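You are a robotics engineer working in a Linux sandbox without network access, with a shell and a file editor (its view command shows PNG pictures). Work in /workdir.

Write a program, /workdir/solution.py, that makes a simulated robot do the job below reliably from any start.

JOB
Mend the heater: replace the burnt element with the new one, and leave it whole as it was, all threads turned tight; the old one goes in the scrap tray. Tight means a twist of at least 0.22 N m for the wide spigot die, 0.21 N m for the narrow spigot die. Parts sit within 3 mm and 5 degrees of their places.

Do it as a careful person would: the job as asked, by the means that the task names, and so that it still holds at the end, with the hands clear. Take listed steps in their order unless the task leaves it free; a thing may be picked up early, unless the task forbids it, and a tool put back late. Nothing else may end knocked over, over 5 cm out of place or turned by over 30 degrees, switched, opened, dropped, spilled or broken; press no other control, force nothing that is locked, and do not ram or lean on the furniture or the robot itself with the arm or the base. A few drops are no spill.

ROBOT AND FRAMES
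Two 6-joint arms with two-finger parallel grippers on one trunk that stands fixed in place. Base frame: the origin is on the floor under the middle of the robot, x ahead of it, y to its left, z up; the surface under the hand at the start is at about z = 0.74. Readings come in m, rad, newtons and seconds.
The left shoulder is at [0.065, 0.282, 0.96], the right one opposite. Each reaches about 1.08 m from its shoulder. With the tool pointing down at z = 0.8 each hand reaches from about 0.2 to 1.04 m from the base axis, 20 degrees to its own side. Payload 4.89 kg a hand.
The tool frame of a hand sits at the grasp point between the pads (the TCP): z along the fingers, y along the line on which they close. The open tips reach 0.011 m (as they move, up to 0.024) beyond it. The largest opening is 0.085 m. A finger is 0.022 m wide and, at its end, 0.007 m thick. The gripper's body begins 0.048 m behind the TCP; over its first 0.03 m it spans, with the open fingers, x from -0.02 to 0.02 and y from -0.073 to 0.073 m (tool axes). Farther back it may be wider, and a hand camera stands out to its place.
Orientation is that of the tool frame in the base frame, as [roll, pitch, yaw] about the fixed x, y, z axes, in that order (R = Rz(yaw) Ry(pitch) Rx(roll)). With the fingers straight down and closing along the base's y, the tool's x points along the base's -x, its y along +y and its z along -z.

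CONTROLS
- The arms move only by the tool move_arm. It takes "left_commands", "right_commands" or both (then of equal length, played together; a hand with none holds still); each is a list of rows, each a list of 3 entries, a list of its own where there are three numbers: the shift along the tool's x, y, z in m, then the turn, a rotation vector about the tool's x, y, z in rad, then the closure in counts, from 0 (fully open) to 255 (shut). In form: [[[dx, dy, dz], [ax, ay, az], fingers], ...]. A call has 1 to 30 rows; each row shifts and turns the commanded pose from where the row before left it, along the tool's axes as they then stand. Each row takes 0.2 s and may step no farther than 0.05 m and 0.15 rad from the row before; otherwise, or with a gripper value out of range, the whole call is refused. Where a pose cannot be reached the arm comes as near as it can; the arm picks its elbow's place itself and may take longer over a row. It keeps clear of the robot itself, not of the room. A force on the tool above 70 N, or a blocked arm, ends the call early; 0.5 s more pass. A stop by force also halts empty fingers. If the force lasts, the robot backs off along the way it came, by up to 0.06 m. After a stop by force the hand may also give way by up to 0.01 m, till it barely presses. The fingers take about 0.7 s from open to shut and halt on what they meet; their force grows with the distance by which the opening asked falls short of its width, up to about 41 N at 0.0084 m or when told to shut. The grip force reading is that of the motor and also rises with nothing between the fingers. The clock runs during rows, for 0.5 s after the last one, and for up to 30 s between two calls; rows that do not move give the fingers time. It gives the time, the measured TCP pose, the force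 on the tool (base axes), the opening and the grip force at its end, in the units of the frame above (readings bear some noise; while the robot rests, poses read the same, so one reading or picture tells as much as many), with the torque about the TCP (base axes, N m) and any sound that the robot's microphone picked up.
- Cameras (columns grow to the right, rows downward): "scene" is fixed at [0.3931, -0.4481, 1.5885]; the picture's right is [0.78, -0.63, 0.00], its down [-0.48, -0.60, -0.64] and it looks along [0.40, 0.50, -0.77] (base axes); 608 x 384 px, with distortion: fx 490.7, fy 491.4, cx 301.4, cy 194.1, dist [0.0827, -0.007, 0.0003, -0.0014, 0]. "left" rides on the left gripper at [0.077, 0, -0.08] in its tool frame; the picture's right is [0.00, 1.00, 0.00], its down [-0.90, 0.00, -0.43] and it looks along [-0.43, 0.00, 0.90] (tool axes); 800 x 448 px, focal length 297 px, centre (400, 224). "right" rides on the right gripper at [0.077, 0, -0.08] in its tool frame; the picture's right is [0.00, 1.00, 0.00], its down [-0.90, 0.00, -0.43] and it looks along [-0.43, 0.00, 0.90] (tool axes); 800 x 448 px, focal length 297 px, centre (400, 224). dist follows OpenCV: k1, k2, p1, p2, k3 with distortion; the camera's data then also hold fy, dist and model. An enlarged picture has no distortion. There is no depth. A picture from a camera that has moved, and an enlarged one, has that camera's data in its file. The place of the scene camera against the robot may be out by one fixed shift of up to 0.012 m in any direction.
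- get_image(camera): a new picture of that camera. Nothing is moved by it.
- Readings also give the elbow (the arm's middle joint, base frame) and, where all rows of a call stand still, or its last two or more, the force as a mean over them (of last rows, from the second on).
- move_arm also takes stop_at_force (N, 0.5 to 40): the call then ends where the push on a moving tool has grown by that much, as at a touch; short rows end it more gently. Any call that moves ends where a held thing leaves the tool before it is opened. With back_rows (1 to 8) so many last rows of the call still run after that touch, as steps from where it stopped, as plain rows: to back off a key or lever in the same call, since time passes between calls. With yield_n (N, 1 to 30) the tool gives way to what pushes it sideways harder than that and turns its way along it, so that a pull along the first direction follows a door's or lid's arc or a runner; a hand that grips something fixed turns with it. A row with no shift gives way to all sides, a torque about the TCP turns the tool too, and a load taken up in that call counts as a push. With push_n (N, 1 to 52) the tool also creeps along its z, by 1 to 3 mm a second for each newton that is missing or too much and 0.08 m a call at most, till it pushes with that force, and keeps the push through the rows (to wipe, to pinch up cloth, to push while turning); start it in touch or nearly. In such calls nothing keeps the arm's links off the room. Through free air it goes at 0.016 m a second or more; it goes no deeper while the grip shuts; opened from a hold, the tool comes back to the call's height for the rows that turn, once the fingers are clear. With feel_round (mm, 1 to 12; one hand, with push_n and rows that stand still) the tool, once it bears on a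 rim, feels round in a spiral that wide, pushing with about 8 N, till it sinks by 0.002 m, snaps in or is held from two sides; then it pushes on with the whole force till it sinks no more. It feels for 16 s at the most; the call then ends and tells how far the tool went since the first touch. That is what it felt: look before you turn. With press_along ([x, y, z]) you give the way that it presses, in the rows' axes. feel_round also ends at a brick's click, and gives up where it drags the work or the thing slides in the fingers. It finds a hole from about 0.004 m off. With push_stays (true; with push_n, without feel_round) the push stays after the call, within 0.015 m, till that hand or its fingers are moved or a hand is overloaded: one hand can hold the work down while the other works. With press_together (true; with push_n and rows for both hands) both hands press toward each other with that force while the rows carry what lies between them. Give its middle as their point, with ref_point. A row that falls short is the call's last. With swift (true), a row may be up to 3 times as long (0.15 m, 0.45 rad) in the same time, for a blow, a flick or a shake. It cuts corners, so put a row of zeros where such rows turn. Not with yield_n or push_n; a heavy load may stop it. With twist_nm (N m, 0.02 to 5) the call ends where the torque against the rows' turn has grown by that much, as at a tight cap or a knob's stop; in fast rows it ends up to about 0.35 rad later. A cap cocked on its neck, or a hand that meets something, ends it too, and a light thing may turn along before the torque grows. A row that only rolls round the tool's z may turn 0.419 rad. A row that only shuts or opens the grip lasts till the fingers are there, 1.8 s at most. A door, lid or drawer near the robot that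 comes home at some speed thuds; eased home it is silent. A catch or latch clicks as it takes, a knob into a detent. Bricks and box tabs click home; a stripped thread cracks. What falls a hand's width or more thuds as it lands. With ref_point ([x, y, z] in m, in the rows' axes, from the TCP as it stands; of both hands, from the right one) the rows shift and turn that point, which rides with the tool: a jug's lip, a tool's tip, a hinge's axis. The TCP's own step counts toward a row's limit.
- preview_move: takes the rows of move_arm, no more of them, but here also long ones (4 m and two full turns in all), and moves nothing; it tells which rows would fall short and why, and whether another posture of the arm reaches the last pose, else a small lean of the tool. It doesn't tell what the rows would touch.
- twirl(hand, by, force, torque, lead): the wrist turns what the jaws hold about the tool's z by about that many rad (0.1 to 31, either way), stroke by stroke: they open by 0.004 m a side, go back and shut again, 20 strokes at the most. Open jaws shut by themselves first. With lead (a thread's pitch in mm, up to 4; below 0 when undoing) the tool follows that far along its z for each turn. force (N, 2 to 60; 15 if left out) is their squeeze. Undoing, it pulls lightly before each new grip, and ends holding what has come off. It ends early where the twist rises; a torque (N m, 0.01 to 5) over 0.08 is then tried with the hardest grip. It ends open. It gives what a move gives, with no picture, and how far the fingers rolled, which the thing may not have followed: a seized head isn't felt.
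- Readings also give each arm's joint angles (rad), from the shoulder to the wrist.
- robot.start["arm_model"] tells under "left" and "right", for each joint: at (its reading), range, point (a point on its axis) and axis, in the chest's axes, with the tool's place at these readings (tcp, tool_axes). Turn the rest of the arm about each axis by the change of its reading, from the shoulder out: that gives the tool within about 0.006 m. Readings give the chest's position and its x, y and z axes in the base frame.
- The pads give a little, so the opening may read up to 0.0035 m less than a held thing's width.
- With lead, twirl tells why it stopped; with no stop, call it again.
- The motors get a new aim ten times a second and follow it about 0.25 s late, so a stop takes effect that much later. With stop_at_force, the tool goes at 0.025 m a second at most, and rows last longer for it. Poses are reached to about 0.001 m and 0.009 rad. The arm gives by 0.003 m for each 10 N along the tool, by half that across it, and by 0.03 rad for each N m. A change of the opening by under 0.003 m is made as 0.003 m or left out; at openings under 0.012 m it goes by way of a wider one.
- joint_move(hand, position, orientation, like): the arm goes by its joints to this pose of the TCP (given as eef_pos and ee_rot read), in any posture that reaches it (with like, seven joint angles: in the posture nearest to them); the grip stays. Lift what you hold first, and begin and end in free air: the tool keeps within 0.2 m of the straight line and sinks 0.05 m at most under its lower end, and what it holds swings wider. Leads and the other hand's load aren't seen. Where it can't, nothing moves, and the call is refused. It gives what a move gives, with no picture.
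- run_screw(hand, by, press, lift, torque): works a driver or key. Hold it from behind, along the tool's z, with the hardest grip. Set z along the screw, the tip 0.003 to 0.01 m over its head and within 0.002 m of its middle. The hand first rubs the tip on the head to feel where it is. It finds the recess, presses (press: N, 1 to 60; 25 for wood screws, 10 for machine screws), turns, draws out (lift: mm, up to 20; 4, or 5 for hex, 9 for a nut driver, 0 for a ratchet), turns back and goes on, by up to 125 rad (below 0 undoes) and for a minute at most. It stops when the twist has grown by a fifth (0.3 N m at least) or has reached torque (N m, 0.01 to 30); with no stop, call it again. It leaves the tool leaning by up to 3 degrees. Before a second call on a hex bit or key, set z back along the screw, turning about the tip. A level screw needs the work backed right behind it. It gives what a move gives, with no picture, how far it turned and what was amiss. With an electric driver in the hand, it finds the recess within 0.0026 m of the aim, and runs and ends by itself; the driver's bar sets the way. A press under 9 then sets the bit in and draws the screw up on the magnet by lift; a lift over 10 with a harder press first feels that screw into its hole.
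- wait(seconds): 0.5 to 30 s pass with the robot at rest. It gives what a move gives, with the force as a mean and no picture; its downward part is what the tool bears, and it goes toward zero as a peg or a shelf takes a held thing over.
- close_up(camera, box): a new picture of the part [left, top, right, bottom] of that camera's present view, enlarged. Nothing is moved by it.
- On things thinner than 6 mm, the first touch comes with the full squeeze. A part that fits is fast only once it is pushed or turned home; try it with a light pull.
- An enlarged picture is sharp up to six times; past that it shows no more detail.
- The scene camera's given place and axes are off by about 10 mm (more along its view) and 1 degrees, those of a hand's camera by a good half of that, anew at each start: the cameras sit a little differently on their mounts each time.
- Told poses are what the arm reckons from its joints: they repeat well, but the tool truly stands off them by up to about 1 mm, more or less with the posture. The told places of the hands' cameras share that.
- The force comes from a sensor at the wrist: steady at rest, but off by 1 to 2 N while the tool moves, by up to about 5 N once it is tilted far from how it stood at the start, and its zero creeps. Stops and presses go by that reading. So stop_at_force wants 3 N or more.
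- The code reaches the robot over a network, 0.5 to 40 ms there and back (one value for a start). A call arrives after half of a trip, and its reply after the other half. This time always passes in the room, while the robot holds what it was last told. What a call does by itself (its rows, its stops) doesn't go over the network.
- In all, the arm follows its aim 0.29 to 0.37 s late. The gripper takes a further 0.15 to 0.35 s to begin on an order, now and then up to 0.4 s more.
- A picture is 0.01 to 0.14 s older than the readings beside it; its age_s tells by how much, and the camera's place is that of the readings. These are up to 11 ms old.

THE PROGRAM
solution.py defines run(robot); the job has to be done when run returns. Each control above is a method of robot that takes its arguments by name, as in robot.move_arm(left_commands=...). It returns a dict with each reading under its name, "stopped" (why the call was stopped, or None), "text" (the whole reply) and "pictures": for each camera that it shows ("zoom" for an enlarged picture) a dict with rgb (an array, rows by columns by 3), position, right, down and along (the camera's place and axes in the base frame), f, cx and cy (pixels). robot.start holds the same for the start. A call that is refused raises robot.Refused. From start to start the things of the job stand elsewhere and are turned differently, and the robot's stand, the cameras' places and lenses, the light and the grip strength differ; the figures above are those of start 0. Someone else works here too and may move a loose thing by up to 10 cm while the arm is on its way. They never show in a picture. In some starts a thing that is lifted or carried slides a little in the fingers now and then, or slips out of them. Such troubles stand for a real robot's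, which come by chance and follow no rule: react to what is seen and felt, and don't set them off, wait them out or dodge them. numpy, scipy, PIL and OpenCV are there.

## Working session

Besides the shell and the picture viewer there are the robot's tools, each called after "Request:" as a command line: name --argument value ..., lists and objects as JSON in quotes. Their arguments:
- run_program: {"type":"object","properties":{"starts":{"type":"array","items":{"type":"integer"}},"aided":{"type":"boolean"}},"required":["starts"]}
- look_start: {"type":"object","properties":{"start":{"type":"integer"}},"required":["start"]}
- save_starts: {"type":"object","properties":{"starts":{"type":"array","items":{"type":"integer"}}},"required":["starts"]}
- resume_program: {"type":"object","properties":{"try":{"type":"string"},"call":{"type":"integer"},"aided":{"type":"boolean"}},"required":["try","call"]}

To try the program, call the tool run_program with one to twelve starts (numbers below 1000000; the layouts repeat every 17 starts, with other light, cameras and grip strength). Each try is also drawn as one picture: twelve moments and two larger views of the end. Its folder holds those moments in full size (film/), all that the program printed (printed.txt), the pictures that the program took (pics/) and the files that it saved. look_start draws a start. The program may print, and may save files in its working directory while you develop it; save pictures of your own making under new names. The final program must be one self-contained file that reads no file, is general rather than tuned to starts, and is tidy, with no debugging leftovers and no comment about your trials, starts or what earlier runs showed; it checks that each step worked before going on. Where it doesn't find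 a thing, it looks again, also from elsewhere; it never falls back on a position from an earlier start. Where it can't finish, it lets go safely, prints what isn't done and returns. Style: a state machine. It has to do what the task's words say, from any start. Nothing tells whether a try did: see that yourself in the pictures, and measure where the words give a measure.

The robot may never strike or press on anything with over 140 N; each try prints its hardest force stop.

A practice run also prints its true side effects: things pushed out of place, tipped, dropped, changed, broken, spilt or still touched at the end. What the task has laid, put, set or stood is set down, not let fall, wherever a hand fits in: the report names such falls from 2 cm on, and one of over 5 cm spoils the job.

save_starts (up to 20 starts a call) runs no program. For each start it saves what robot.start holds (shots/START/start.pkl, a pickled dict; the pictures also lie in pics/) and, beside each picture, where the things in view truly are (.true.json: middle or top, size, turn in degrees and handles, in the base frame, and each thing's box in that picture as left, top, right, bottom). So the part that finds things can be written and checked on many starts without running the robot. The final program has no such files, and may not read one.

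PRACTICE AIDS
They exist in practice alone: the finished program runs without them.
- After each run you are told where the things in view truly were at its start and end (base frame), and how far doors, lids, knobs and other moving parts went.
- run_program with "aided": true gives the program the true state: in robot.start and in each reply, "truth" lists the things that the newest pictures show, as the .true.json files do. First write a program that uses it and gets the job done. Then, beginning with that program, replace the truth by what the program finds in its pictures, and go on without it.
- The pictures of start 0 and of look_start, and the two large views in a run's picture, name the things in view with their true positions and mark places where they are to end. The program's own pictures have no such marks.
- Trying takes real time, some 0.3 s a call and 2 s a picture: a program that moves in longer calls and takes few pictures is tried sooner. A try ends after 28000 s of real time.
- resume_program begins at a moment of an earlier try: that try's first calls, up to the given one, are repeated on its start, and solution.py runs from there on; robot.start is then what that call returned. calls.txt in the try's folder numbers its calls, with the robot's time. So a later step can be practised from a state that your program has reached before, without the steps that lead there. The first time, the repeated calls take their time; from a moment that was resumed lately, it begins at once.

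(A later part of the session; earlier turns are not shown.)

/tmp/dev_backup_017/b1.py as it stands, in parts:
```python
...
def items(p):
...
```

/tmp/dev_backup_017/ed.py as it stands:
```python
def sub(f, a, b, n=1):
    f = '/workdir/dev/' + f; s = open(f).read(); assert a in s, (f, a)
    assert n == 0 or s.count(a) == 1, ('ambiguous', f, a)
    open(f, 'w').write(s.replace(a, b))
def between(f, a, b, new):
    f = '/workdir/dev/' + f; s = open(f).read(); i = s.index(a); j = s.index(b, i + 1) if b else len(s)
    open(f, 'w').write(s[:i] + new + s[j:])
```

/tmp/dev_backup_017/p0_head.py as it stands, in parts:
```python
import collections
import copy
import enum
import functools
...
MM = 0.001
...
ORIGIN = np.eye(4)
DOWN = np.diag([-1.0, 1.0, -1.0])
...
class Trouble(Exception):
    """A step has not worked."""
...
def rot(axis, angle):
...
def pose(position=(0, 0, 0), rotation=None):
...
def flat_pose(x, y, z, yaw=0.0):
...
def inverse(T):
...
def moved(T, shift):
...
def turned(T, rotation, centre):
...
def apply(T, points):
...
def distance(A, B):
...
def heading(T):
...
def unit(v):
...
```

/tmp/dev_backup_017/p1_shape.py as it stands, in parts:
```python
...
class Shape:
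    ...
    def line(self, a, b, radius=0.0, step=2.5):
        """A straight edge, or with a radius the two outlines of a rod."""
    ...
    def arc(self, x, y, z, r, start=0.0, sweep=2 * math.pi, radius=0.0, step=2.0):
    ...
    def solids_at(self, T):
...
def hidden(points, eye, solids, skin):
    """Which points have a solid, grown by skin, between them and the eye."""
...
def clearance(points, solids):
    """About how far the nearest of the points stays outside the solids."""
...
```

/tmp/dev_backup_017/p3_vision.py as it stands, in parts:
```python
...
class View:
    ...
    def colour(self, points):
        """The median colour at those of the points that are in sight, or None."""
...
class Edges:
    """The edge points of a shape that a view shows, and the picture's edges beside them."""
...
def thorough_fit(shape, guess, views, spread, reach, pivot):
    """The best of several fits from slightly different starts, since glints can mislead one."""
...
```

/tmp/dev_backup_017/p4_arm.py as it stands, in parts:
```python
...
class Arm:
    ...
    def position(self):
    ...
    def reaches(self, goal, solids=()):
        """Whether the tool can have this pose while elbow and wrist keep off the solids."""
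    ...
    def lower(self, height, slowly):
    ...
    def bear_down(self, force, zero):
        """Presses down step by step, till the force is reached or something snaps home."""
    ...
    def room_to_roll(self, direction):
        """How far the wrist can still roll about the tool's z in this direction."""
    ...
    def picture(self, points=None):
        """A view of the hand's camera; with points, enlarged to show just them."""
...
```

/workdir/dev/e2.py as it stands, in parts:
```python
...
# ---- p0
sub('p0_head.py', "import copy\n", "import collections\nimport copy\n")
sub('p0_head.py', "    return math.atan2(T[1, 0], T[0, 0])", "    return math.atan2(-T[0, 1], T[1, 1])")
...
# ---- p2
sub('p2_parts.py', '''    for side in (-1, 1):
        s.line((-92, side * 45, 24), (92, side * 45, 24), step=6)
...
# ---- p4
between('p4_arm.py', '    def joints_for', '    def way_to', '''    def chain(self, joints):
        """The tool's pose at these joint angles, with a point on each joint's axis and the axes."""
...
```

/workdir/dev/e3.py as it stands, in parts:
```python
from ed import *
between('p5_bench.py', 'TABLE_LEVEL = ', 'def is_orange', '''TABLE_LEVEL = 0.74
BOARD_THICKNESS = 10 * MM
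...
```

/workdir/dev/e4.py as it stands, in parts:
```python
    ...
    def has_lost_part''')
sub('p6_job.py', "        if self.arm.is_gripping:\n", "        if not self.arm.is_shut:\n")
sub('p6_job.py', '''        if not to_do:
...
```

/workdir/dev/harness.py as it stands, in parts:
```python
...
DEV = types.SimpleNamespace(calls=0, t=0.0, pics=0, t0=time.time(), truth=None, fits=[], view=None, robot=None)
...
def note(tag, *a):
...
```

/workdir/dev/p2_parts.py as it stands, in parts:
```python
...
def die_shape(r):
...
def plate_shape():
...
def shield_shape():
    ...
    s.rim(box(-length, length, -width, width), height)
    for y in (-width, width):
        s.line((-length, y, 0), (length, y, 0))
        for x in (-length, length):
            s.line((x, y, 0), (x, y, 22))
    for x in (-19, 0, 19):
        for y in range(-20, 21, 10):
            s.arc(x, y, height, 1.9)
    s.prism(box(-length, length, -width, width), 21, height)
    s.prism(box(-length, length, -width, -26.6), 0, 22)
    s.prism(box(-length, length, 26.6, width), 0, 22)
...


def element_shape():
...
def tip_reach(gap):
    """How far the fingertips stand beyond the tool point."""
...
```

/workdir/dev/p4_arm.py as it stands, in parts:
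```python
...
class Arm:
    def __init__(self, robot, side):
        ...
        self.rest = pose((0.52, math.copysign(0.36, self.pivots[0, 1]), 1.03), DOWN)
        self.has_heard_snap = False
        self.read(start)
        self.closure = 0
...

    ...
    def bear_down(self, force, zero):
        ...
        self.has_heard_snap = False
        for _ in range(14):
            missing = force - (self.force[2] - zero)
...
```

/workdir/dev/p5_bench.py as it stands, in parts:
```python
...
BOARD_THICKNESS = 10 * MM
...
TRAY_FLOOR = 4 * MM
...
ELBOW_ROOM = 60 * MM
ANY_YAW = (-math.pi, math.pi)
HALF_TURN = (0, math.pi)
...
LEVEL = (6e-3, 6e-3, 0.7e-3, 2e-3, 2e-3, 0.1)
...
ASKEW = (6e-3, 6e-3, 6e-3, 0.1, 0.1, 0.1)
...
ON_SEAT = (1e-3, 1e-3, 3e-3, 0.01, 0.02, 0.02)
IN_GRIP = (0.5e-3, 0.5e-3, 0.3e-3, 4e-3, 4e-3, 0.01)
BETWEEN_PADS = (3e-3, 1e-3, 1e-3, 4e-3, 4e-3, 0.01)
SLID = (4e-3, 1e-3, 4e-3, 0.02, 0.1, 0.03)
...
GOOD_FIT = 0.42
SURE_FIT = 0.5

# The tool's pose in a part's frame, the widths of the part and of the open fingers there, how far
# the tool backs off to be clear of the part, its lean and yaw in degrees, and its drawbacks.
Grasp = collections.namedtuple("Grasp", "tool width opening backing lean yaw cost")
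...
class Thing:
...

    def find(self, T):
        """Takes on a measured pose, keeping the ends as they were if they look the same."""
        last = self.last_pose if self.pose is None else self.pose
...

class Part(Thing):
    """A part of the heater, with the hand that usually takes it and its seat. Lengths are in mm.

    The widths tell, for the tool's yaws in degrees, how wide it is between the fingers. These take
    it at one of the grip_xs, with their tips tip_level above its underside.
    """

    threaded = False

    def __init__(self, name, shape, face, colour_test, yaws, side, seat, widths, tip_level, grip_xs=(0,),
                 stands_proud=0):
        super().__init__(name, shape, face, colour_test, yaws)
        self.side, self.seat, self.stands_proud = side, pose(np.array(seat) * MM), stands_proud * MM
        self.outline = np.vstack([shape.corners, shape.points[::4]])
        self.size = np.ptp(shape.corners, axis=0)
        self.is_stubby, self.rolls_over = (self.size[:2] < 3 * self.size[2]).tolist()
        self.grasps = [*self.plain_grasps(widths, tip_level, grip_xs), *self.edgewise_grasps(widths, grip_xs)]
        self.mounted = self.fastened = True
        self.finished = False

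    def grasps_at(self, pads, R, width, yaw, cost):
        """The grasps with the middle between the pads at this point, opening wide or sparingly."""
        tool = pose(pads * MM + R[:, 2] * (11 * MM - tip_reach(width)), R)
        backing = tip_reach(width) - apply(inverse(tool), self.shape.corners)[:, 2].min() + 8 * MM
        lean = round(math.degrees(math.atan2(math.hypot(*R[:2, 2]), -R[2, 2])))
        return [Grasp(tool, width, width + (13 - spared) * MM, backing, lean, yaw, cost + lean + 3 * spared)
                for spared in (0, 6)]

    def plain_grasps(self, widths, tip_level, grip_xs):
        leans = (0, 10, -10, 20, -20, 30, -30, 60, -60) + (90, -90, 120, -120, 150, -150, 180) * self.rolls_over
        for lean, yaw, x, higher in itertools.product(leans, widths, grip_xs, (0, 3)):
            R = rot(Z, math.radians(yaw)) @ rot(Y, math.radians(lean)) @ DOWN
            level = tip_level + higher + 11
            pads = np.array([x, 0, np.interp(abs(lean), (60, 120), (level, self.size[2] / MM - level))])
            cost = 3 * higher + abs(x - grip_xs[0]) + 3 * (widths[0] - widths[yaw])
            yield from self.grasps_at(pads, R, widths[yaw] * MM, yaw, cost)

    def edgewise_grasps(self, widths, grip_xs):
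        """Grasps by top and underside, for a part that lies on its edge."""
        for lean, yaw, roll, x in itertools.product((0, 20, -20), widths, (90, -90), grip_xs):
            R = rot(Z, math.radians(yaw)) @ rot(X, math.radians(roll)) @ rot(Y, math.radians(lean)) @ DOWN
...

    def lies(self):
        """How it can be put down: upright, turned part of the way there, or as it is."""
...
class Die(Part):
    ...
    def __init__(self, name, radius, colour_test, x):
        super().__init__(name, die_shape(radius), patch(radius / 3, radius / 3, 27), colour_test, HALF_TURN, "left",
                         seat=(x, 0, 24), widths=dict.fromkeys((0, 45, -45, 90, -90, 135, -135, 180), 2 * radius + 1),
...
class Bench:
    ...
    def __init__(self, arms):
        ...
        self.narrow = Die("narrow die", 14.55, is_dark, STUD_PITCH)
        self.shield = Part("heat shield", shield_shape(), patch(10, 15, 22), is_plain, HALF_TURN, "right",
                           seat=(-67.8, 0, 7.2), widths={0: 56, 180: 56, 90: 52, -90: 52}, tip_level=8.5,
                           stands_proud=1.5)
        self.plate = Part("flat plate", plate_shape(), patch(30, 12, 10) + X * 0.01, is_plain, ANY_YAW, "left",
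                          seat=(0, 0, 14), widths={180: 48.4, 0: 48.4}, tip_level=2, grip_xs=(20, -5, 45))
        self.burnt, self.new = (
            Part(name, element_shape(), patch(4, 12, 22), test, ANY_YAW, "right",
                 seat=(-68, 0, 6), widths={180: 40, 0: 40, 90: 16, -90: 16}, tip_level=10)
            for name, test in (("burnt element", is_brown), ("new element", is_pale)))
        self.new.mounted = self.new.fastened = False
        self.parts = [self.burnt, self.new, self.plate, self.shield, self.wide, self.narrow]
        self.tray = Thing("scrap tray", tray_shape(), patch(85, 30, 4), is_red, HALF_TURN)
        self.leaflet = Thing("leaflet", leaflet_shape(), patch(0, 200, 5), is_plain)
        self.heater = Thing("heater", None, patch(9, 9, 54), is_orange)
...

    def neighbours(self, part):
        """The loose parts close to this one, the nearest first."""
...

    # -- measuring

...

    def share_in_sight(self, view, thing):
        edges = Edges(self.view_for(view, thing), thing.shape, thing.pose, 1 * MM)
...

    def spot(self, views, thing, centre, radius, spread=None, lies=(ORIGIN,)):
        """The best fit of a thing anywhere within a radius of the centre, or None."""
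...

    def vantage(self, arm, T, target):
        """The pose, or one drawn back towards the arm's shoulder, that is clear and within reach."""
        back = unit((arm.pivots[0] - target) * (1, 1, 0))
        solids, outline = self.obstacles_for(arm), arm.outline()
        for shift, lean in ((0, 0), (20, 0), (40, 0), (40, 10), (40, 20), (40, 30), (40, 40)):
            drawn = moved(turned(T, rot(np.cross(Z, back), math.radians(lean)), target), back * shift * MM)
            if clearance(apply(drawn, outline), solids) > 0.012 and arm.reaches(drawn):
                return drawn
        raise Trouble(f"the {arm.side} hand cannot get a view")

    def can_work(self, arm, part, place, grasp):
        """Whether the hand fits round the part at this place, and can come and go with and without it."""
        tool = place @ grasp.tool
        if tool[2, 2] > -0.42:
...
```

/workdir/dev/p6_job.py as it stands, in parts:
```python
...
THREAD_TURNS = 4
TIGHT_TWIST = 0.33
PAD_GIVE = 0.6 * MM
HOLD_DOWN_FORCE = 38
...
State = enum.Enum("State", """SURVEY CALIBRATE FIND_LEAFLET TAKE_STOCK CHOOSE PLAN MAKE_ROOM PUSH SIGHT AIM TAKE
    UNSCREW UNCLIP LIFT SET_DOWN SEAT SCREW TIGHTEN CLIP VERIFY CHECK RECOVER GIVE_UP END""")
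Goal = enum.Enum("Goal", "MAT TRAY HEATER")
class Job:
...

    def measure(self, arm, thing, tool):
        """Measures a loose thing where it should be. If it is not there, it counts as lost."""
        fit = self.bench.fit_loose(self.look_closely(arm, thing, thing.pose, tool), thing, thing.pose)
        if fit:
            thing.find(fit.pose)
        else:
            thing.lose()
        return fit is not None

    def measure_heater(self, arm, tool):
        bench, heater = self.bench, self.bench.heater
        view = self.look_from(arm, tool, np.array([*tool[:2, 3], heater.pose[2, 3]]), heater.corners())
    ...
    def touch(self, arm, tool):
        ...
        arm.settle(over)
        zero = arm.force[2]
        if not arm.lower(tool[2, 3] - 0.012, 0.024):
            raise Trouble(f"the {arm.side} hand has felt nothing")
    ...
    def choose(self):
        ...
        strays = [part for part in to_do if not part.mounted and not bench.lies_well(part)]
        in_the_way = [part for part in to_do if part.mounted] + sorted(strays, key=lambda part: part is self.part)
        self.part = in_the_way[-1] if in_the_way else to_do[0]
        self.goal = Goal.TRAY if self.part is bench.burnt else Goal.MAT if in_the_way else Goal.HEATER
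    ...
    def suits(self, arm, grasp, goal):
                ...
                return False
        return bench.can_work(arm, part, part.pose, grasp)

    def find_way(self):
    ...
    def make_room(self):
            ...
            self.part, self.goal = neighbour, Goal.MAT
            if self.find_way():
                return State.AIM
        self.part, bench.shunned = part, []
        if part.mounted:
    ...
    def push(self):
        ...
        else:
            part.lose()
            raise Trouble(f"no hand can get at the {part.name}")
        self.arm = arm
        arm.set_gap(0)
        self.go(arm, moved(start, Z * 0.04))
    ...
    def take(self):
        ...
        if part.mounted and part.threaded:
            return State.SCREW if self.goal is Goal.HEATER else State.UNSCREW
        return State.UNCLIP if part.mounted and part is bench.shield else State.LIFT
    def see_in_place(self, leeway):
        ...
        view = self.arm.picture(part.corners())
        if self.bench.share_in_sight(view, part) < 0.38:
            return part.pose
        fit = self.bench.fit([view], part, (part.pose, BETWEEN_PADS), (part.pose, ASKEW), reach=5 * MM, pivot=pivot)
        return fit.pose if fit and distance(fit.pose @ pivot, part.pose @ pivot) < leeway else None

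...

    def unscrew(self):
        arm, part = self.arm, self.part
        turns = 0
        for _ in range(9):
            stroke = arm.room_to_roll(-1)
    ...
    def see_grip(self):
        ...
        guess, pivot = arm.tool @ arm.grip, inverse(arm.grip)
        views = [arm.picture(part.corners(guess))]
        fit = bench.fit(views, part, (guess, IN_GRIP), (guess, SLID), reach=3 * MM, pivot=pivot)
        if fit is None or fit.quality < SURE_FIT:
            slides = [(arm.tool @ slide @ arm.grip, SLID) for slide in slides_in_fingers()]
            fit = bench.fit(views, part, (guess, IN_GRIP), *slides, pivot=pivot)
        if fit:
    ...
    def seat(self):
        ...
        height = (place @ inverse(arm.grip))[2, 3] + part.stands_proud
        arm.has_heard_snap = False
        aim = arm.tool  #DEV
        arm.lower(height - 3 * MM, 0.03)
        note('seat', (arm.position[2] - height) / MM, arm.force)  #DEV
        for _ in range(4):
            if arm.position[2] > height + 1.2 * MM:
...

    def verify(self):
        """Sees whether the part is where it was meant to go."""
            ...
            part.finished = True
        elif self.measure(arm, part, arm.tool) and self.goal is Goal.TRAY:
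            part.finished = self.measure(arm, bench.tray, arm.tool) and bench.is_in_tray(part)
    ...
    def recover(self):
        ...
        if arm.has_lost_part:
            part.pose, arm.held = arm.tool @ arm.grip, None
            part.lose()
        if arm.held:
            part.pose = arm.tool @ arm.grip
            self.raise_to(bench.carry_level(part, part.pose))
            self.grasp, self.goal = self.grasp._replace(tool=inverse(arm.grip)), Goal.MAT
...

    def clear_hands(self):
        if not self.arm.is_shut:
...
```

```bash
cd /workdir/dev && cat build.py harness*.py 2>/dev/null | head -220; cat lib.py ck.py t4.py; mkdir -p /workdir/dev/bak024 && cp p*.py /workdir/dev/bak024/
```

```text
"""build.py final | dev [resume_checkpoint] [extra.py]"""
import glob, sys, re
src = ''.join(open(f).read() for f in sorted(glob.glob('/workdir/dev/p[0-9]_*.py')))
if sys.argv[1] == 'final':
    src = ''.join(l for l in src.splitlines(True) if '#DEV' not in l)
else:
    ck = [a for a in sys.argv[2:] if a.endswith('.pkl')]
    src += '\nRESUME = %r\n' % ('/workdir/' + ck[0] if ck else None) + open('/workdir/dev/harness.py').read()
    for a in sys.argv[2:]:
        if a.endswith('.py'): src += '\n' + open(a).read()
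compile(src, 'solution.py', 'exec')
open('/workdir/solution.py', 'w').write(src)
print(len(src.splitlines()), 'lines')


# ================================================================ DEV harness
import os, pickle, sys, time, types, io, traceback
np.set_printoptions(precision=4, suppress=True, linewidth=200)
DEV = types.SimpleNamespace(calls=0, t=0.0, pics=0, t0=time.time(), truth=None, fits=[], view=None, robot=None)
SPREADS = {v: k for k, v in list(globals().items()) if isinstance(v, tuple) and len(v) == 6 and k.isupper()}


LOG = open('log.txt', 'a')
say = print


def log(*a):
    say(*a, file=LOG, flush=True)


def print(*a):
    log('>>>', *a)
    say('[%d]' % DEV.calls, *a, flush=True)


def extra(text):
    return ' | '.join(l for l in text.split('\n') if not l.startswith(('left_', 'right_', 'chest', 'time')) and 'joints allow' not in l)[:260]


def note(tag, *a):
    log('     ', tag, *[extra(x) if isinstance(x, str) else round(float(x), 4) if isinstance(x, float) else x for x in a])


def short(T):
    r = Rotation.from_matrix(T[:3, :3]).as_euler('xyz', degrees=True)
    return '(%.1f %.1f %.1f | %.1f %.1f %.1f)' % (*T[:3, 3] * 1000, *r)


def note_fit(views, thing, guess, spread, fit):
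    d = offset(guess, fit.pose) * 1000
    c = views[-1].colour(apply(fit.pose, thing.face))
    ns = [v.picture.get('n') for v in views]
    log('      fit p%s %-13s %-10s q%.2f s%.2f %s d=%s col=%s' % (','.join(map(str, ns)), thing.name, SPREADS.get(tuple(spread)), fit.quality, fit.share, short(fit.pose), d.round(1), None if c is None else c.astype(int)))
    for view in views:
        DEV.fits.append(dict(n=view.picture.get('n'), name=thing.name, guess=guess, spread=spread, pose=fit.pose, q=fit.quality, camera=view.camera, blinds=view.blinds, hand=view.hand, shape=thing.shape.__dict__ if thing.name == 'heater' else None))


def note_calibration(arm, views, heater, fit):
    log('      calibrated', arm.side, 'q%.2f' % fit.quality, short(fit.pose), (offset(np.eye(4), fit.mount_error) * 1000).round(1))
    for v in views:
        f = Fit(heater.shape, fit.pose, [v], IN_FIXTURE, 2 * MM)
        log('        view', v.picture.get('n'), 'q%.2f' % f.quality, (offset(fit.pose, f.pose) * 1000)[[0, 1, 5]].round(2))


class Saver(pickle.Pickler):
    def persistent_id(self, o):
        if o is DEV.robot: return ('robot', '')
        if isinstance(o, enum.Enum): return ('enum', type(o).__name__ + '.' + o.name)
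        if isinstance(o, (type, types.FunctionType)) and globals().get(o.__name__) is o and o.__module__ == __name__: return ('name', o.__name__)


class Loader(pickle.Unpickler):
    def persistent_load(self, p):
        return DEV.robot if p[0] == 'robot' else eval(p[1])


def note_state(job, state):
    log('[%d t%.0f r%.0f] %s %s %s %s' % (DEV.calls, DEV.t, time.time() - DEV.t0, state.name, job.part and job.part.name, job.goal and job.goal.name, job.arm.side))
    try:
        os.makedirs('ck', exist_ok=True)
        with open('ck/%d_%s.pkl' % (DEV.calls, state.name), 'wb') as f:
            Saver(f).dump((job, state, DEV.calls, DEV.pics))
    except Exception as e:
        log('checkpoint failed', e)
    if sum(job.troubles.values()) >= 16 or max(job.troubles.values(), default=0) >= 5: raise SystemExit('too many troubles')
    if 'on_state' in globals(): on_state(job, state)


class Spy:
    def __init__(self, robot):
        self.inner, self.start, self.Refused = robot, robot.start, robot.Refused

    def __getattr__(self, name):
        def call(**kw):
            r = getattr(self.inner, name)(**kw)
            DEV.calls += 1
            DEV.t = r.get('time_s', DEV.t)
            if name not in ('get_image', 'close_up') and (r.get('stopped') or 'heard' in r['text']):
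                if 'heard' in r['text'] or not ('stop_at_force' in kw or 'twist_nm' in kw): log('      !! call', DEV.calls, extra(r['text']))
            for p in (r.get('pictures') or {}).values():
                DEV.pics += 1
                p['n'] = DEV.pics
                os.makedirs('v', exist_ok=True)
                cv2.imwrite('v/%03d.png' % DEV.pics, p['rgb'][..., ::-1])
                pickle.dump(({k: v for k, v in p.items() if k != 'rgb'}, r.get('truth')), open('v/%03d.pkl' % DEV.pics, 'wb'))
                if r.get('truth'):
                    things = r['truth']['things'] if isinstance(r['truth'], dict) else r['truth']
                    seen = DEV.truth = DEV.truth or {}
                    for t in things:
                        now = (t.get('centre'), t['yaw'], t.get('tilt'))
                        if 'centre' in t and seen.get(t['name']) != now: log('      truth', t['name'], *now, t.get('foot_top_z'))
                        seen[t['name']] = now
            return r
        return call


def run(robot):
    DEV.robot = Spy(robot)
    try:
        if RESUME:
            job, state, DEV.calls, DEV.pics = Loader(open(RESUME, 'rb')).load()
            if 'on_resume' in globals(): state = on_resume(job, state) or state
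            job.run(state)
        else:
            Job(DEV.robot).run()
    except SystemExit as e:
        log('exit', e)
    except Exception:
        print(traceback.format_exc())
    finally:
        pickle.dump(DEV.fits, open('fits.pkl', 'wb'))
        print('done: calls', DEV.calls, 'sim', DEV.t, 'real %.0f' % (time.time() - DEV.t0))
import glob, pickle, os, sys
for _f in sorted(glob.glob('/workdir/dev/p[0-9]_*.py')): exec(compile(open(_f).read(), _f, 'exec'))
note_fit = note = note_calibration = note_state = lambda *a: None
np.set_printoptions(precision=4, suppress=True, linewidth=160)
def loadpic(f): return pickle.load(open(f, 'rb'))['pic']
def overlay(view, items, scale=1, reach=0.6e-3):
    im = cv2.resize(view.rgb[..., ::-1], None, fx=scale, fy=scale, interpolation=cv2.INTER_CUBIC).copy()
    for shape, T in items:
        e = Edges(view, shape, T, reach)
        for i in range(e.count):
            ok = e.strength[i] > 0.3 and abs(e.found[i]) < 0.7 + view.tolerance * e.scale[i]
            p = ((e.pixels[i] + 0.5) * scale - 0.5) * 8
            cv2.circle(im, (int(p[0]), int(p[1])), 9, (0, 255, 0) if ok else (0, 0, 255), -1, cv2.LINE_AA, 3)
    return im
def rectify(view, T, z, x0, x1, y0, y1, res, grid=5):
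    xs = np.arange(x0, x1, res); ys = np.arange(y1, y0, -res)
    P = np.stack([*np.meshgrid(xs, ys), np.full((len(ys), len(xs)), z)], -1) * MM
    im = view.sample(view.project(apply(T, P)), view.rgb)[..., ::-1].copy()
    if grid:
        for x in range(int(math.ceil(x0 / grid)) * grid, int(x1), grid):
            for y in range(int(math.ceil(y0 / grid)) * grid, int(y1), grid):
                cv2.circle(im, (round((x - x0) / res), round((y1 - y) / res)), 1, (0, 0, 255) if x % 10 == 0 and y % 10 == 0 else (255, 0, 0), -1)
            if x % 10 == 0: cv2.putText(im, str(x), (round((x - x0) / res) - 10, 12), 0, 0.4, (0, 255, 255), 1)
        for y in range(int(math.ceil(y0 / 10)) * 10, int(y1), 10): cv2.putText(im, str(y), (0, round((y1 - y) / res) + 4), 0, 0.4, (0, 255, 255), 1)
    return im
def tile(ims, nc, f):
    h = max(i.shape[0] for i in ims); w = max(i.shape[1] for i in ims)
    ims = [np.pad(i, ((0, h - i.shape[0]), (0, w - i.shape[1]), (0, 0))) for i in ims]
    while len(ims) % nc: ims.append(np.zeros_like(ims[0]))
    cv2.imwrite(f, np.vstack([np.hstack(ims[i:i + nc]) for i in range(0, len(ims), nc)]))
def fingers_old(T, gap):
    s = Shape(); h = gap / 2 / MM
    for k in (1, -1):
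        for y0, y1, z0, z1, w in ((h, h + 8, -20, 24, 11), (h + 4, h + 24, -45, 2, 14), (h + 4, 75, -90, -20, 20)):
            s.prism(box(-w, w, min(k * y0, k * y1), max(k * y0, k * y1)), z0, z1)
    return [move_solid(T, p) for p in s.solids]
def report(shape, items):
    """mean signed miss (mm, along image normal) per edge label"""
    acc = {}
    for view, T in items:
        e = Edges(view, shape, T, 1.0e-3)
        if not e.count: continue
        lab = np.array(shape.labels)[e.keep]
        J = np.stack([((view.project(apply(T, e.local + d * 1e-4)) - e.pixels) * e.normals).sum(1) / 0.1 for d in np.eye(3)], 1)
        for l in set(lab):
            m = (lab == l) & (e.strength > 0.3)
            if m.sum() >= 3:
                j = J[m].mean(0); k = np.abs(j[:2]).argmax()
                acc.setdefault(l, []).append('%s%+.1f(%d%%)' % ('xy'[k], np.median(e.found[m] / J[m, k]), 100 * m.sum() / (lab == l).sum()))
    L = np.array(shape.labels)
    for l in sorted(acc):
        p = shape.points[L == l] * 1000
        if np.linalg.norm(p[0] - p[-1]) > 2.5 * np.linalg.norm(p[0] - p[1]): print(l, p[0].round(0), p[-1].round(0), shape.radii[L == l][0] * 1000 or '', ' '.join(acc[l]))

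SHAPES = {'wide die': lambda: die_shape(19.55), 'narrow die': lambda: die_shape(14.55), 'heat shield': shield_shape, 'flat plate': plate_shape,
          'burnt element': element_shape, 'new element': element_shape, 'scrap tray': tray_shape, 'leaflet': leaflet_shape}
def runview(run, n, fit=None):
    pic, truth = pickle.load(open('/workdir/runs/%s/v/%03d.pkl' % (run, n), 'rb'))
    pic['rgb'] = cv2.imread('/workdir/runs/%s/v/%03d.png' % (run, n))[..., ::-1].copy()
    v = View(pic, np.eye(4))
    if fit: v.camera, v.blinds, v.hand = fit['camera'], fit['blinds'], fit['hand']
    return v
def runfits(run, n=None, name=None):
    return [f for f in pickle.load(open('/workdir/runs/%s/fits.pkl' % run, 'rb')) if n in (None, f['n']) and name in (None, f['name'])]
def shape_of(f):
    if f['shape']:
        s = Shape(); s.__dict__.update(f['shape']); return s
    return SHAPES[f['name']]()
def short(T):
    r = Rotation.from_matrix(T[:3, :3]).as_euler('xyz', degrees=True)
    return '(%.1f %.1f %.1f | %.1f %.1f %.1f)' % (*T[:3, 3] * 1000, *r)
from lib import *
import types, enum
class R:  # stand-in robot
    class Refused(Exception): pass
class Loader(pickle.Unpickler):
    def persistent_load(self, p): return R if p[0] == 'robot' else eval(p[1])
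def load(f): return Loader(open('/workdir/runs/' + f, 'rb')).load()
from lib import *
import time
note_fit = note = lambda *a: None
class Rb:
    class Refused(Exception): pass
    def __init__(s, n): s.start = pickle.load(open('/workdir/shots/%d/start.pkl' % n, 'rb'))
import json
def make(n):
    job = Job(Rb(n)); b = job.bench
    things = {}
    for f in glob.glob('/workdir/shots/%d/pics/*.true.json' % n):
        for t in json.load(open(f))['things']: things[t['name']] = t
    w = things['wide spigot die']['centre']
    b.update_heater(flat_pose(w[0], w[1], 0.78, math.pi / 2))
    b.leaflet.pose = b.heater.pose @ flat_pose(0, BOARD[0, 1] - 0.015, -0.04, -math.pi / 2)
    t = things['scrap tray']; b.tray.pose = flat_pose(*t['centre'][:2], 0.75, math.radians(t['yaw']))
    t = things['element']; b.new.pose = flat_pose(*t['centre'][:2], 0.75, math.radians(t['yaw'] + 180)) @ pose(-X * 0.0746)
    return job
if __name__ == '__main__':
  for n in map(int, sys.argv[1:]):
    t0 = time.time(); job = make(n); b = job.bench
    print('start', n, short(b.heater.pose), 'init %.1f' % (time.time() - t0))
    while True:
        t0 = time.time()
        st = job.choose()
        if st is not State.PLAN: break
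        try: assert job.plan() is not State.MAKE_ROOM
        except Trouble as e: print('   FAIL', e); break
        p, g = job.part, job.grasp
        print('  ', p.name, job.goal.name, job.arm.side, 'lean', g.lean, 'yaw', g.yaw, 'cost', g.cost, short(job.place), '%.1fs' % (time.time() - t0))
        b.mark(p, job.goal is Goal.HEATER, job.goal is Goal.HEATER)
        if not p.mounted: p.find(job.place)
        p.finished = job.goal is not Goal.MAT
```

```bash
cd /workdir/dev && cat > /tmp/e1.py <<'EOF'
import sys; sys.path.insert(0, '/workdir/dev')
from ed import *
# B
sub('p2_parts.py', """    for y in (-width, width):
        s.line((-length, y, 0), (length, y, 0))
        for x in (-length, length):
            s.line((x, y, 0), (x, y, 22))
    for x in (-19, 0, 19):
        for y in range(-20, 21, 10):
            s.arc(x, y, height, 1.9)
""", """    for y in (-width, width):
        s.line((-length, y, 0), (length, y, 0))
    for x in (-length, length):
        s.line((x, -26, 21), (x, 26, 21))
        for y in (-width, width):
            s.line((x, y, 0), (x, y, 22))
    for x, y, z in itertools.product((-19, 0, 19), range(-20, 21, 10), (21, height)):
        s.arc(x, y, z, 1.9)
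""")

# D, E, F
sub('p5_bench.py', """# The tool's pose in a part's frame,""", """# Where a part can be held, in mm: the place along it, its height there, how far above its underside
# the fingertips stop, its width for each yaw of the tool in degrees, and the drawbacks.
Hold = collections.namedtuple("Hold", "x height tip_level widths cost")

# The tool's pose in a part's frame,""")
between('p5_bench.py', 'class Part(Thing):', '    def lies(self):', '''class Part(Thing):
    """A part of the heater, with the hand that usually takes it, its seat in mm and its holds."""

    threaded = False

    def __init__(self, name, shape, face, colour_test, yaws, side, seat, holds, stands_proud=0):
        super().__init__(name, shape, face, colour_test, yaws)
        self.side, self.seat, self.stands_proud = side, pose(np.array(seat) * MM), stands_proud * MM
        self.outline = np.vstack([shape.corners, shape.points[::4]])
        self.size = np.ptp(shape.corners, axis=0)
        self.is_stubby, self.rolls_over = (self.size[:2] < 3 * self.size[2]).tolist()
        self.grasps = [grasp for hold in holds for grasp in (*self.plain_grasps(hold), *self.edgewise_grasps(hold))]
        self.mounted = self.fastened = True
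        self.finished = False

    def grasps_at(self, pads, R, width, yaw, cost):
        """The grasps with the middle between the pads at this point, opening wide or sparingly."""
        tool = pose(pads * MM + R[:, 2] * (11 * MM - tip_reach(width)), R)
        backing = tip_reach(width) - apply(inverse(tool), self.shape.corners)[:, 2].min() + 8 * MM
        lean = round(math.degrees(math.atan2(math.hypot(*R[:2, 2]), -R[2, 2])))
        return [Grasp(tool, width, width + (13 - spared) * MM, backing, lean, yaw, cost + lean + 3 * spared)
                for spared in (0, 6)]

    def plain_grasps(self, hold):
        leans = (0, 10, -10, 20, -20, 30, -30, 60, -60) + (90, -90, 120, -120, 150, -150, 180) * self.rolls_over
        level = hold.tip_level + 11
        for lean, (yaw, width), shallower in itertools.product(leans, hold.widths.items(), (0, 3, 6)):
            R = rot(Z, math.radians(yaw)) @ rot(Y, math.radians(lean)) @ DOWN
            pads = np.array([hold.x, 0, np.interp(abs(lean), (60, 120), (level, hold.height - level))])
            cost = hold.cost + 3 * shallower + 3 * (hold.widths[0] - width)
            yield from self.grasps_at(pads - R[:, 2] * shallower, R, width * MM, yaw, cost)

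    def edgewise_grasps(self, hold):
        """Grasps by top and underside, for a part that lies on its edge."""
        rolls = (90, -90) if hold.cost < MAKESHIFT_COST else ()
        for lean, (yaw, width), roll in itertools.product((0, 20, -20), hold.widths.items(), rolls):
            R = rot(Z, math.radians(yaw)) @ rot(X, math.radians(roll)) @ rot(Y, math.radians(lean)) @ DOWN
            pads = np.array([hold.x, 0, hold.height / 2]) - R[:, 2] * max(width / 2 - 10, 0)
            yield from self.grasps_at(pads, R, hold.height * MM, yaw, hold.cost + abs(lean))

    def meets_pads(self, grasp):
        """Whether both pads find something to bear on."""
        pad = np.mgrid[-9:10, -4:0, -30:-2].reshape(3, -1).T * MM + (0, grasp.width / 2, tip_reach(grasp.width))
        return all(clearance(apply(grasp.tool, pad * (1, side, 1)), self.shape.solids) < 0 for side in (1, -1))

''')
between('p5_bench.py', '''        super().__init__(name, die_shape(radius)''', '    def find(self, T):\n        """Takes on a measured pose, turned about', '''        widths = dict.fromkeys((0, 45, -45, 90, -90, 135, -135, 180), 2 * radius + 1)
        super().__init__(name, die_shape(radius), patch(radius / 3, radius / 3, 27), colour_test, HALF_TURN, "left",
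                         seat=(x, 0, 24), holds=[Hold(0, 30, 12, widths, 0)], stands_proud=5)

''')
between('p5_bench.py', '''        self.shield = Part("heat shield"''', '        self.new.mounted = ', '''        self.shield = Part("heat shield", shield_shape(), patch(10, 15, 22), is_plain, HALF_TURN, "right",
                           seat=(-67.8, 0, 7.2), holds=[Hold(0, 22.5, 8.5, {0: 56, 180: 56, 90: 52, -90: 52}, 0)],
                           stands_proud=1.5)
        self.plate = Part("flat plate", plate_shape(), patch(30, 12, 10) + X * 0.01, is_plain, ANY_YAW, "left",
                          seat=(0, 0, 14),
                          holds=[Hold(x, 10, 2, {180: 48.4, 0: 48.4}, abs(x - 20)) for x in (20, -5, 45)])
        by_block = [Hold(0, 22, 10, {180: 40, 0: 40, 90: 16, -90: 16}, 0)]
        by_tubes = [Hold(x, 8, 1.5, {180: 34, 0: 34}, MAKESHIFT_COST + x) for x in (50, 110)]
        self.burnt, self.new = self.elements = [
            Part(name, element_shape(), patch(4, 12, 22), test, ANY_YAW, "right",
                 seat=(-68, 0, 6), holds=by_block + by_tubes)
            for name, test in (("burnt element", is_brown), ("new element", is_pale))]
''')
between('p5_bench.py', '    def neighbours(self, part):', '    # -- measuring', '''    def loose_parts(self):
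        return [part for part in self.parts if not part.mounted and part.pose is not None]

    def is_covered(self, part):
        """Whether another loose part lies over this one."""
        body, far_below = part.shape.solids_at(part.pose), moved(part.pose, -10 * Z)[:3, 3]
        return any(hidden(apply(other.pose, other.outline), far_below, body, -0.4 * MM).any()
                   for other in self.loose_parts() if other is not part)

    def neighbours(self, part):
        """The loose parts close to this one, the nearest first."""
        points = apply(part.pose, part.outline)
        gaps = {other: clearance(points, other.shape.solids_at(other.pose))
                for other in self.loose_parts() if not (other is part or other.finished)}
        return sorted((other for other in gaps if gaps[other] < ELBOW_ROOM), key=gaps.get)

''')
# C, G, J
between('p5_bench.py', '    def share_in_sight(self', '    def spot(self', '''    def is_in_sight(self, view, thing):
        """Whether the view shows enough of the thing's place to tell if it is there."""
        edges = Edges(self.view_for(view, thing), thing.shape, thing.pose, 1 * MM)
        return edges.count > 0.38 * edges.facing

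    def fit(self, views, thing, *tries, reach=4 * MM, pivot=ORIGIN, margin=0.06):
        """The best sound fit from (guess, spread) pairs, or None. A later pair must fit better by the margin."""
        views, best = [self.view_for(view, thing) for view in views], None
        for guess, spread in tries:
            fit = thorough_fit(thing.shape, guess, views, spread, reach, pivot)
            note_fit(views, thing, guess, spread, fit)  #DEV
            if best is None or fit.quality > best.quality + margin:
                best = fit
            if best.quality > 0.8:
                break
        return best if best.quality > GOOD_FIT and best.share > 0.3 else None

    def fit_gripped(self, view, part, *tries, reach, pivot):
        """Fits a part between the fingers. An element's pitch shows poorly from there, so a change must be plain."""
        return self.fit([view], part, *tries, reach=reach, pivot=pivot, margin=0.2 if part in self.elements else 0.06)

    def fit_loose(self, views, thing, guess):
        """Fits a thing that lies flat on the table, the board or the tray's floor, or in some other way."""
        lie = max(thing.rests(), key=lambda rest: rest[2, :3] @ guess[2, :3])
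        foot = guess @ inverse(lie)
        flats = [flat_pose(*foot[:2, 3], self.mat_level + step, heading(foot))
                 for step in (-BOARD_THICKNESS, 0, TRAY_FLOOR)]
        flat = min(flats, key=lambda T: distance(T, foot))
        tries = [(flat @ lie, LEVEL)] if foot[2, 2] > 0.99 and distance(flat, foot) < 3.5 * MM else []
        fit = self.fit(views, thing, *tries, (guess, ASKEW), reach=5 * MM, pivot=inverse(lie))
        return fit if fit and self.is_plausible(views, thing, fit) else None

    def is_plausible(self, views, thing, fit):
        """Whether a loose thing has its own colour and cuts into nothing. A plain fit outweighs other loose parts."""
        colours = [self.view_for(view, thing).colour(apply(fit.pose, thing.face)) for view in views]
        matches = [thing.colour_test(*colour) for colour in colours if colour is not None]
        but = [thing, self.heater, self.leaflet] + (self.loose_parts() if fit.quality > PLAIN_FIT else [])
        room = clearance(apply(fit.pose, thing.shape.points), self.solids(but) + self.floor())
        return (any(matches) or not matches) and room > -3 * MM

''')
sub('p5_bench.py', "SURE_FIT = 0.5\n", "SURE_FIT = 0.5\nPLAIN_FIT = 0.65\n")
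# H
between('p5_bench.py', '    def vantage(self', '    def can_work(self', '''    def vantage(self, arm, T, target):
        """The pose, or one drawn back towards the arm's shoulder or turned, that is clear and within reach."""
        back = unit((arm.pivots[0] - target) * (1, 1, 0))
        solids, outline = self.obstacles_for(arm), arm.outline()
        retreats = ((0, 0), (20, 0), (40, 0), (40, 10), (40, 20), (40, 30), (40, 40))
        for yaw, (shift, lean) in itertools.product((0, 90, -90, 180), retreats):
            R = rot(np.cross(Z, back), math.radians(lean)) @ rot(Z, math.radians(yaw))
            drawn = moved(turned(T, R, target), back * shift * MM)
            if clearance(apply(drawn, outline), solids) > 0.012 and arm.reaches(drawn):
                return drawn
        raise Trouble(f"the {arm.side} hand cannot get a view")

''')

# ---- job
sub('p6_job.py', """    UNSCREW UNCLIP LIFT SET_DOWN SEAT SCREW TIGHTEN CLIP VERIFY CHECK RECOVER GIVE_UP END""", """    LOOSEN UNSCREW UNCLIP LIFT SET_DOWN SEAT SCREW TIGHTEN CLIP VERIFY CHECK RECOVER FIND_FALLEN GIVE_UP END""")
between('p6_job.py', '    def measure(self, arm, thing, tool):', '    def measure_heater', '''    def measure(self, arm, thing, tool):
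        """Measures a loose thing where it should be. If it is seen not to be there, it counts as lost."""
        views = self.look_closely(arm, thing, thing.pose, tool)
        fit = self.bench.fit_loose(views, thing, thing.pose)
        if fit:
            thing.find(fit.pose)
        elif any(self.bench.is_in_sight(view, thing) for view in views):
            thing.lose()
        return thing.pose is not None

''')
sub('p6_job.py', """        in_the_way = [part for part in to_do if part.mounted] + sorted(strays, key=lambda part: part is self.part)
""", """        strays.sort(key=lambda part: (not bench.is_covered(part), part is self.part))
        in_the_way = [part for part in to_do if part.mounted] + strays
""")
sub('p6_job.py', "        return bench.can_work(arm, part, part.pose, grasp)\n", "        return bench.can_work(arm, part, part.pose, grasp) and part.meets_pads(grasp)\n")
sub('p6_job.py', """            if self.find_way():
                return State.AIM
        self.part, bench.shunned""", """            if not bench.is_covered(neighbour) and self.find_way():
                return State.AIM
        self.part, bench.shunned""")
sub('p6_job.py', """        part.lose()
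        self.clear_hands()
        return State.TAKE_STOCK
""", """        part.lose()
        self.clear_hands()
        return State.FIND_FALLEN
""")
sub('p6_job.py', "State.HEATER else State.UNSCREW" if False else "return State.SCREW if self.goal is Goal.HEATER else State.UNSCREW", "return State.SCREW if self.goal is Goal.HEATER else State.LOOSEN")
sub('p6_job.py', """        if self.bench.share_in_sight(view, part) < 0.38:
            return part.pose
        fit = self.bench.fit([view], part, (part.pose, BETWEEN_PADS), (part.pose, ASKEW), reach=5 * MM, pivot=pivot)
""", """        if not self.bench.is_in_sight(view, part):
            return part.pose
        tries = (part.pose, BETWEEN_PADS), (part.pose, ASKEW)
        fit = self.bench.fit_gripped(view, part, *tries, reach=5 * MM, pivot=pivot)
""")
sub('p6_job.py', """        views = [arm.picture(part.corners(guess))]
        fit = bench.fit(views, part, (guess, IN_GRIP), (guess, SLID), reach=3 * MM, pivot=pivot)
""", """        view = arm.picture(part.corners(guess))
        fit = bench.fit_gripped(view, part, (guess, IN_GRIP), (guess, SLID), reach=3 * MM, pivot=pivot)
""")
sub('p6_job.py', "fit = bench.fit(views, part, (guess, IN_GRIP), *slides, pivot=pivot)", "fit = bench.fit([view], part, (guess, IN_GRIP), *slides, pivot=pivot)")
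sub('p6_job.py', """    def unscrew(self):
        arm, part = self.arm, self.part
        turns = 0
""", '''    def loosen(self):
        """Turns the die back slowly till it runs easily."""
        arm = self.arm
        if arm.room_to_roll(-1) < 1:
            self.stroke_back(-1, self.part.pose[:3, 3], 0)
        for _ in range(3):
            arm.roll(-0.3, THREAD_PITCH, step=0.03)
            note('loosen', arm.wrist, arm.torque[2] - self.zero_twist, arm.gap)  #DEV
            if abs(arm.torque[2] - self.zero_twist) < RUNNING_TWIST:
                return State.UNSCREW
        raise Trouble(f"the {self.part.name} does not turn")

    def unscrew(self):
        arm, part = self.arm, self.part
        turns = 0
''')
sub('p6_job.py', "TIGHT_TWIST = 0.33\n", "RUNNING_TWIST = 0.18\nTIGHT_TWIST = 0.33\n")
# I
sub('p4_arm.py', """        self.has_heard_snap = False
        for _ in range(14):""", """        for _ in range(14):""")
sub('p6_job.py', """        zero = arm.force[2]
        if not arm.lower(tool[2, 3] - 0.012, 0.024):""", """        zero, arm.has_heard_snap = arm.force[2], False
        if not arm.lower(tool[2, 3] - 0.012, 0.024):""")
sub('p6_job.py', """        arm.has_heard_snap = False
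        aim = arm.tool  #DEV
        arm.lower(height - 3 * MM, 0.03)
        note('seat', (arm.position[2] - height) / MM, arm.force)  #DEV
""", """        zero, arm.has_heard_snap = arm.force[2], False
        aim = arm.tool  #DEV
        arm.lower(height - 3 * MM, 0.03)
        note('seat', (arm.position[2] - height) / MM, arm.force)  #DEV
        if arm.position[2] > height + 1.2 * MM:
            arm.bear_down(8, zero)
            note('bore', (arm.position[2] - height) / MM, arm.force)  #DEV
""")
between('p6_job.py', '    def verify(self):', '        elif self.measure(arm, part, arm.tool) and self.goal is Goal.TRAY', '''    def is_seated(self):
        """Whether the part is seen on its seat. In case of doubt the heater, which may have shifted, is measured."""
        bench, arm, part = self.bench, self.arm, self.part
        views = self.look_closely(arm, part, part.pose, arm.tool)
        for doubted in (False, True):
            if doubted:
                with contextlib.suppress(Trouble):
                    self.measure_heater(arm, arm.tool)
            fit = bench.fit(views, part, (part.pose, ON_SEAT))
            if fit and bench.is_on_seat(part, fit.pose):
                return True
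        return False

    def verify(self):
        """Sees whether the part is where it was meant to go."""
        bench, arm, part = self.bench, self.arm, self.part
        if self.goal is Goal.HEATER:
            if not self.is_seated():
                if not part.fastened:
                    bench.mark(part, mounted=False)
                    part.lose()
                raise Trouble(f"the {part.name} does not sit on its seat")
            part.finished = True
''')
sub('p0_head.py', "import copy\n", "import contextlib\nimport copy\n")
sub('p6_job.py', """            part.pose, arm.held = arm.tool @ arm.grip, None
            part.lose()
        if arm.held:""", """            part.pose, arm.held = arm.tool @ arm.grip, None
            part.lose()
            self.clear_hands()
            return State.FIND_FALLEN
        if arm.held:""")
sub('p6_job.py', """    def clear_hands(self):""", '''    def find_fallen(self):
        """Finds a part that has fallen or slid, and measures anew what it may have knocked."""
        self.hunt(self.part)
        for neighbour in self.bench.neighbours(self.part):
            self.arm = min(self.arms, key=lambda arm: np.linalg.norm(arm.pivots[0] - neighbour.pose[:3, 3]))
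            self.measure(self.arm, neighbour, self.arm.rest)
        return State.TAKE_STOCK

    def clear_hands(self):''')
EOF
python3 /tmp/e1.py && python3 build.py dev && (time python3 t4.py 0 12 2 14 10)
```

```text
2221 lines
start 0 (784.0 40.0 780.0 | 0.0 0.0 90.0) init 0.2
   narrow die MAT left lean 0 yaw 0 cost 0.0 (724.0 175.0 750.0 | 0.0 0.0 0.0) 0.8s
   wide die MAT left lean 0 yaw 0 cost 0.0 (679.0 85.0 750.0 | 0.0 0.0 0.0) 0.8s
   heat shield MAT right lean 0 yaw 0 cost 0 (679.0 -35.0 750.0 | 0.0 0.0 90.0) 0.7s
   flat plate MAT left lean 0 yaw 180 cost 0.0 (679.0 280.0 750.0 | 0.0 0.0 90.0) 0.6s
   burnt element TRAY right lean 0 yaw 180 cost 0 (699.0 -129.1 754.0 | 0.0 0.0 -90.0) 0.0s
   new element HEATER right lean 0 yaw 180 cost 0 (784.0 -28.0 786.0 | 0.0 0.0 90.0) 0.0s
   flat plate HEATER left lean 0 yaw 180 cost 0.0 (784.0 40.0 794.0 | 0.0 0.0 90.0) 0.0s
   heat shield HEATER right lean 0 yaw 0 cost 0 (784.0 -27.8 787.2 | 0.0 0.0 90.0) 0.0s
   wide die HEATER left lean 0 yaw 0 cost 0.0 (784.0 40.0 804.0 | 0.0 0.0 0.0) 0.0s
   narrow die HEATER left lean 0 yaw 0 cost 0.0 (784.0 106.0 804.0 | 0.0 0.0 0.0) 0.0s
start 12 (884.0 40.0 780.0 | 0.0 0.0 90.0) init 0.1
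   narrow die MAT left lean 0 yaw 0 cost 0.0 (824.0 175.0 750.0 | 0.0 0.0 0.0) 0.7s
   wide die MAT left lean 0 yaw 0 cost 0.0 (779.0 85.0 750.0 | 0.0 0.0 0.0) 0.8s
   heat shield MAT right lean 0 yaw 0 cost 0 (779.0 -35.0 750.0 | 0.0 0.0 90.0) 0.6s
   flat plate MAT left lean 0 yaw 180 cost 0.0 (779.0 280.0 750.0 | 0.0 0.0 90.0) 0.5s
   burnt element TRAY right lean 0 yaw 180 cost 0 (799.0 -129.1 754.0 | 0.0 0.0 -90.0) 0.0s
   new element HEATER right lean 0 yaw 180 cost 0 (884.0 -28.0 786.0 | 0.0 0.0 90.0) 0.0s
   flat plate HEATER left lean 0 yaw 180 cost 0.0 (884.0 40.0 794.0 | 0.0 0.0 90.0) 0.0s
   heat shield HEATER right lean 0 yaw 0 cost 0 (884.0 -27.8 787.2 | 0.0 0.0 90.0) 0.0s
   wide die HEATER left lean 0 yaw 0 cost 0.0 (884.0 40.0 804.0 | 0.0 0.0 0.0) 0.0s
   narrow die HEATER left lean 0 yaw 0 cost 0.0 (884.0 106.0 804.0 | 0.0 0.0 0.0) 0.0s
start 2 (634.0 40.0 780.0 | 0.0 0.0 90.0) init 0.2
   narrow die MAT left lean 0 yaw 0 cost 0.0 (574.0 175.0 750.0 | 0.0 0.0 0.0) 0.7s
   wide die MAT left lean 0 yaw 0 cost 0.0 (529.0 85.0 750.0 | 0.0 0.0 0.0) 0.8s
   heat shield MAT right lean 0 yaw 0 cost 0 (529.0 -35.0 750.0 | 0.0 0.0 90.0) 0.7s
   flat plate MAT left lean 0 yaw 180 cost 0.0 (529.0 280.0 750.0 | 0.0 0.0 90.0) 0.6s
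   burnt element TRAY right lean 0 yaw 180 cost 0 (549.0 -129.1 754.0 | 0.0 0.0 -90.0) 0.0s
   new element HEATER right lean 0 yaw 180 cost 9 (634.0 -28.0 786.0 | 0.0 0.0 90.0) 0.0s
   flat plate HEATER left lean 0 yaw 180 cost 0.0 (634.0 40.0 794.0 | 0.0 0.0 90.0) 0.0s
   heat shield HEATER right lean 0 yaw 0 cost 0 (634.0 -27.8 787.2 | 0.0 0.0 90.0) 0.0s
   wide die HEATER left lean 0 yaw 0 cost 0.0 (634.0 40.0 804.0 | 0.0 0.0 0.0) 0.0s
   narrow die HEATER left lean 0 yaw 0 cost 0.0 (634.0 106.0 804.0 | 0.0 0.0 0.0) 0.0s
start 14 (734.0 40.0 780.0 | 0.0 0.0 90.0) init 0.2
   narrow die MAT left lean 0 yaw 0 cost 0.0 (719.0 190.0 750.0 | 0.0 0.0 0.0) 0.7s
   wide die MAT left lean 0 yaw 0 cost 0.0 (629.0 220.0 750.0 | 0.0 0.0 0.0) 0.7s
   heat shield MAT right lean 0 yaw 0 cost 0 (689.0 -140.0 750.0 | 0.0 0.0 90.0) 0.7s
   flat plate MAT left lean 0 yaw 180 cost 0.0 (839.0 85.0 750.0 | 0.0 0.0 90.0) 0.5s
   burnt element TRAY right lean 0 yaw 180 cost 0 (649.3 -15.2 754.0 | 0.0 0.0 98.0) 0.0s
   new element HEATER right lean 0 yaw 180 cost 0 (734.0 -28.0 786.0 | 0.0 0.0 90.0) 0.0s
   flat plate HEATER left lean 0 yaw 180 cost 0.0 (734.0 40.0 794.0 | 0.0 0.0 90.0) 0.0s
   heat shield HEATER right lean 0 yaw 0 cost 0 (734.0 -27.8 787.2 | 0.0 0.0 90.0) 0.0s
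   wide die HEATER left lean 0 yaw 0 cost 0.0 (734.0 40.0 804.0 | 0.0 0.0 0.0) 0.0s
   narrow die HEATER left lean 0 yaw 0 cost 0.0 (734.0 106.0 804.0 | 0.0 0.0 0.0) 0.0s
start 10 (784.0 40.0 780.0 | 0.0 0.0 90.0) init 0.1
   narrow die MAT left lean 0 yaw 0 cost 0.0 (724.0 175.0 750.0 | 0.0 0.0 0.0) 0.7s
   wide die MAT left lean 0 yaw 0 cost 0.0 (679.0 85.0 750.0 | 0.0 0.0 0.0) 0.8s
   heat shield MAT right lean 0 yaw 0 cost 0 (679.0 -35.0 750.0 | 0.0 0.0 90.0) 0.6s
   flat plate MAT left lean 0 yaw 180 cost 0.0 (679.0 280.0 750.0 | 0.0 0.0 90.0) 0.5s
   burnt element TRAY right lean 0 yaw 180 cost 0 (699.0 -129.1 754.0 | 0.0 0.0 -90.0) 0.0s
   new element HEATER right lean 0 yaw 180 cost 0 (784.0 -28.0 786.0 | 0.0 0.0 90.0) 0.0s
   flat plate HEATER left lean 0 yaw 180 cost 0.0 (784.0 40.0 794.0 | 0.0 0.0 90.0) 0.0s
   heat shield HEATER right lean 0 yaw 0 cost 0 (784.0 -27.8 787.2 | 0.0 0.0 90.0) 0.0s
   wide die HEATER left lean 0 yaw 0 cost 0.0 (784.0 40.0 804.0 | 0.0 0.0 0.0) 0.0s
   narrow die HEATER left lean 0 yaw 0 cost 0.0 (784.0 106.0 804.0 | 0.0 0.0 0.0) 0.0s
real	0m16.187s
user	0m19.249s
sys	0m0.152s
```

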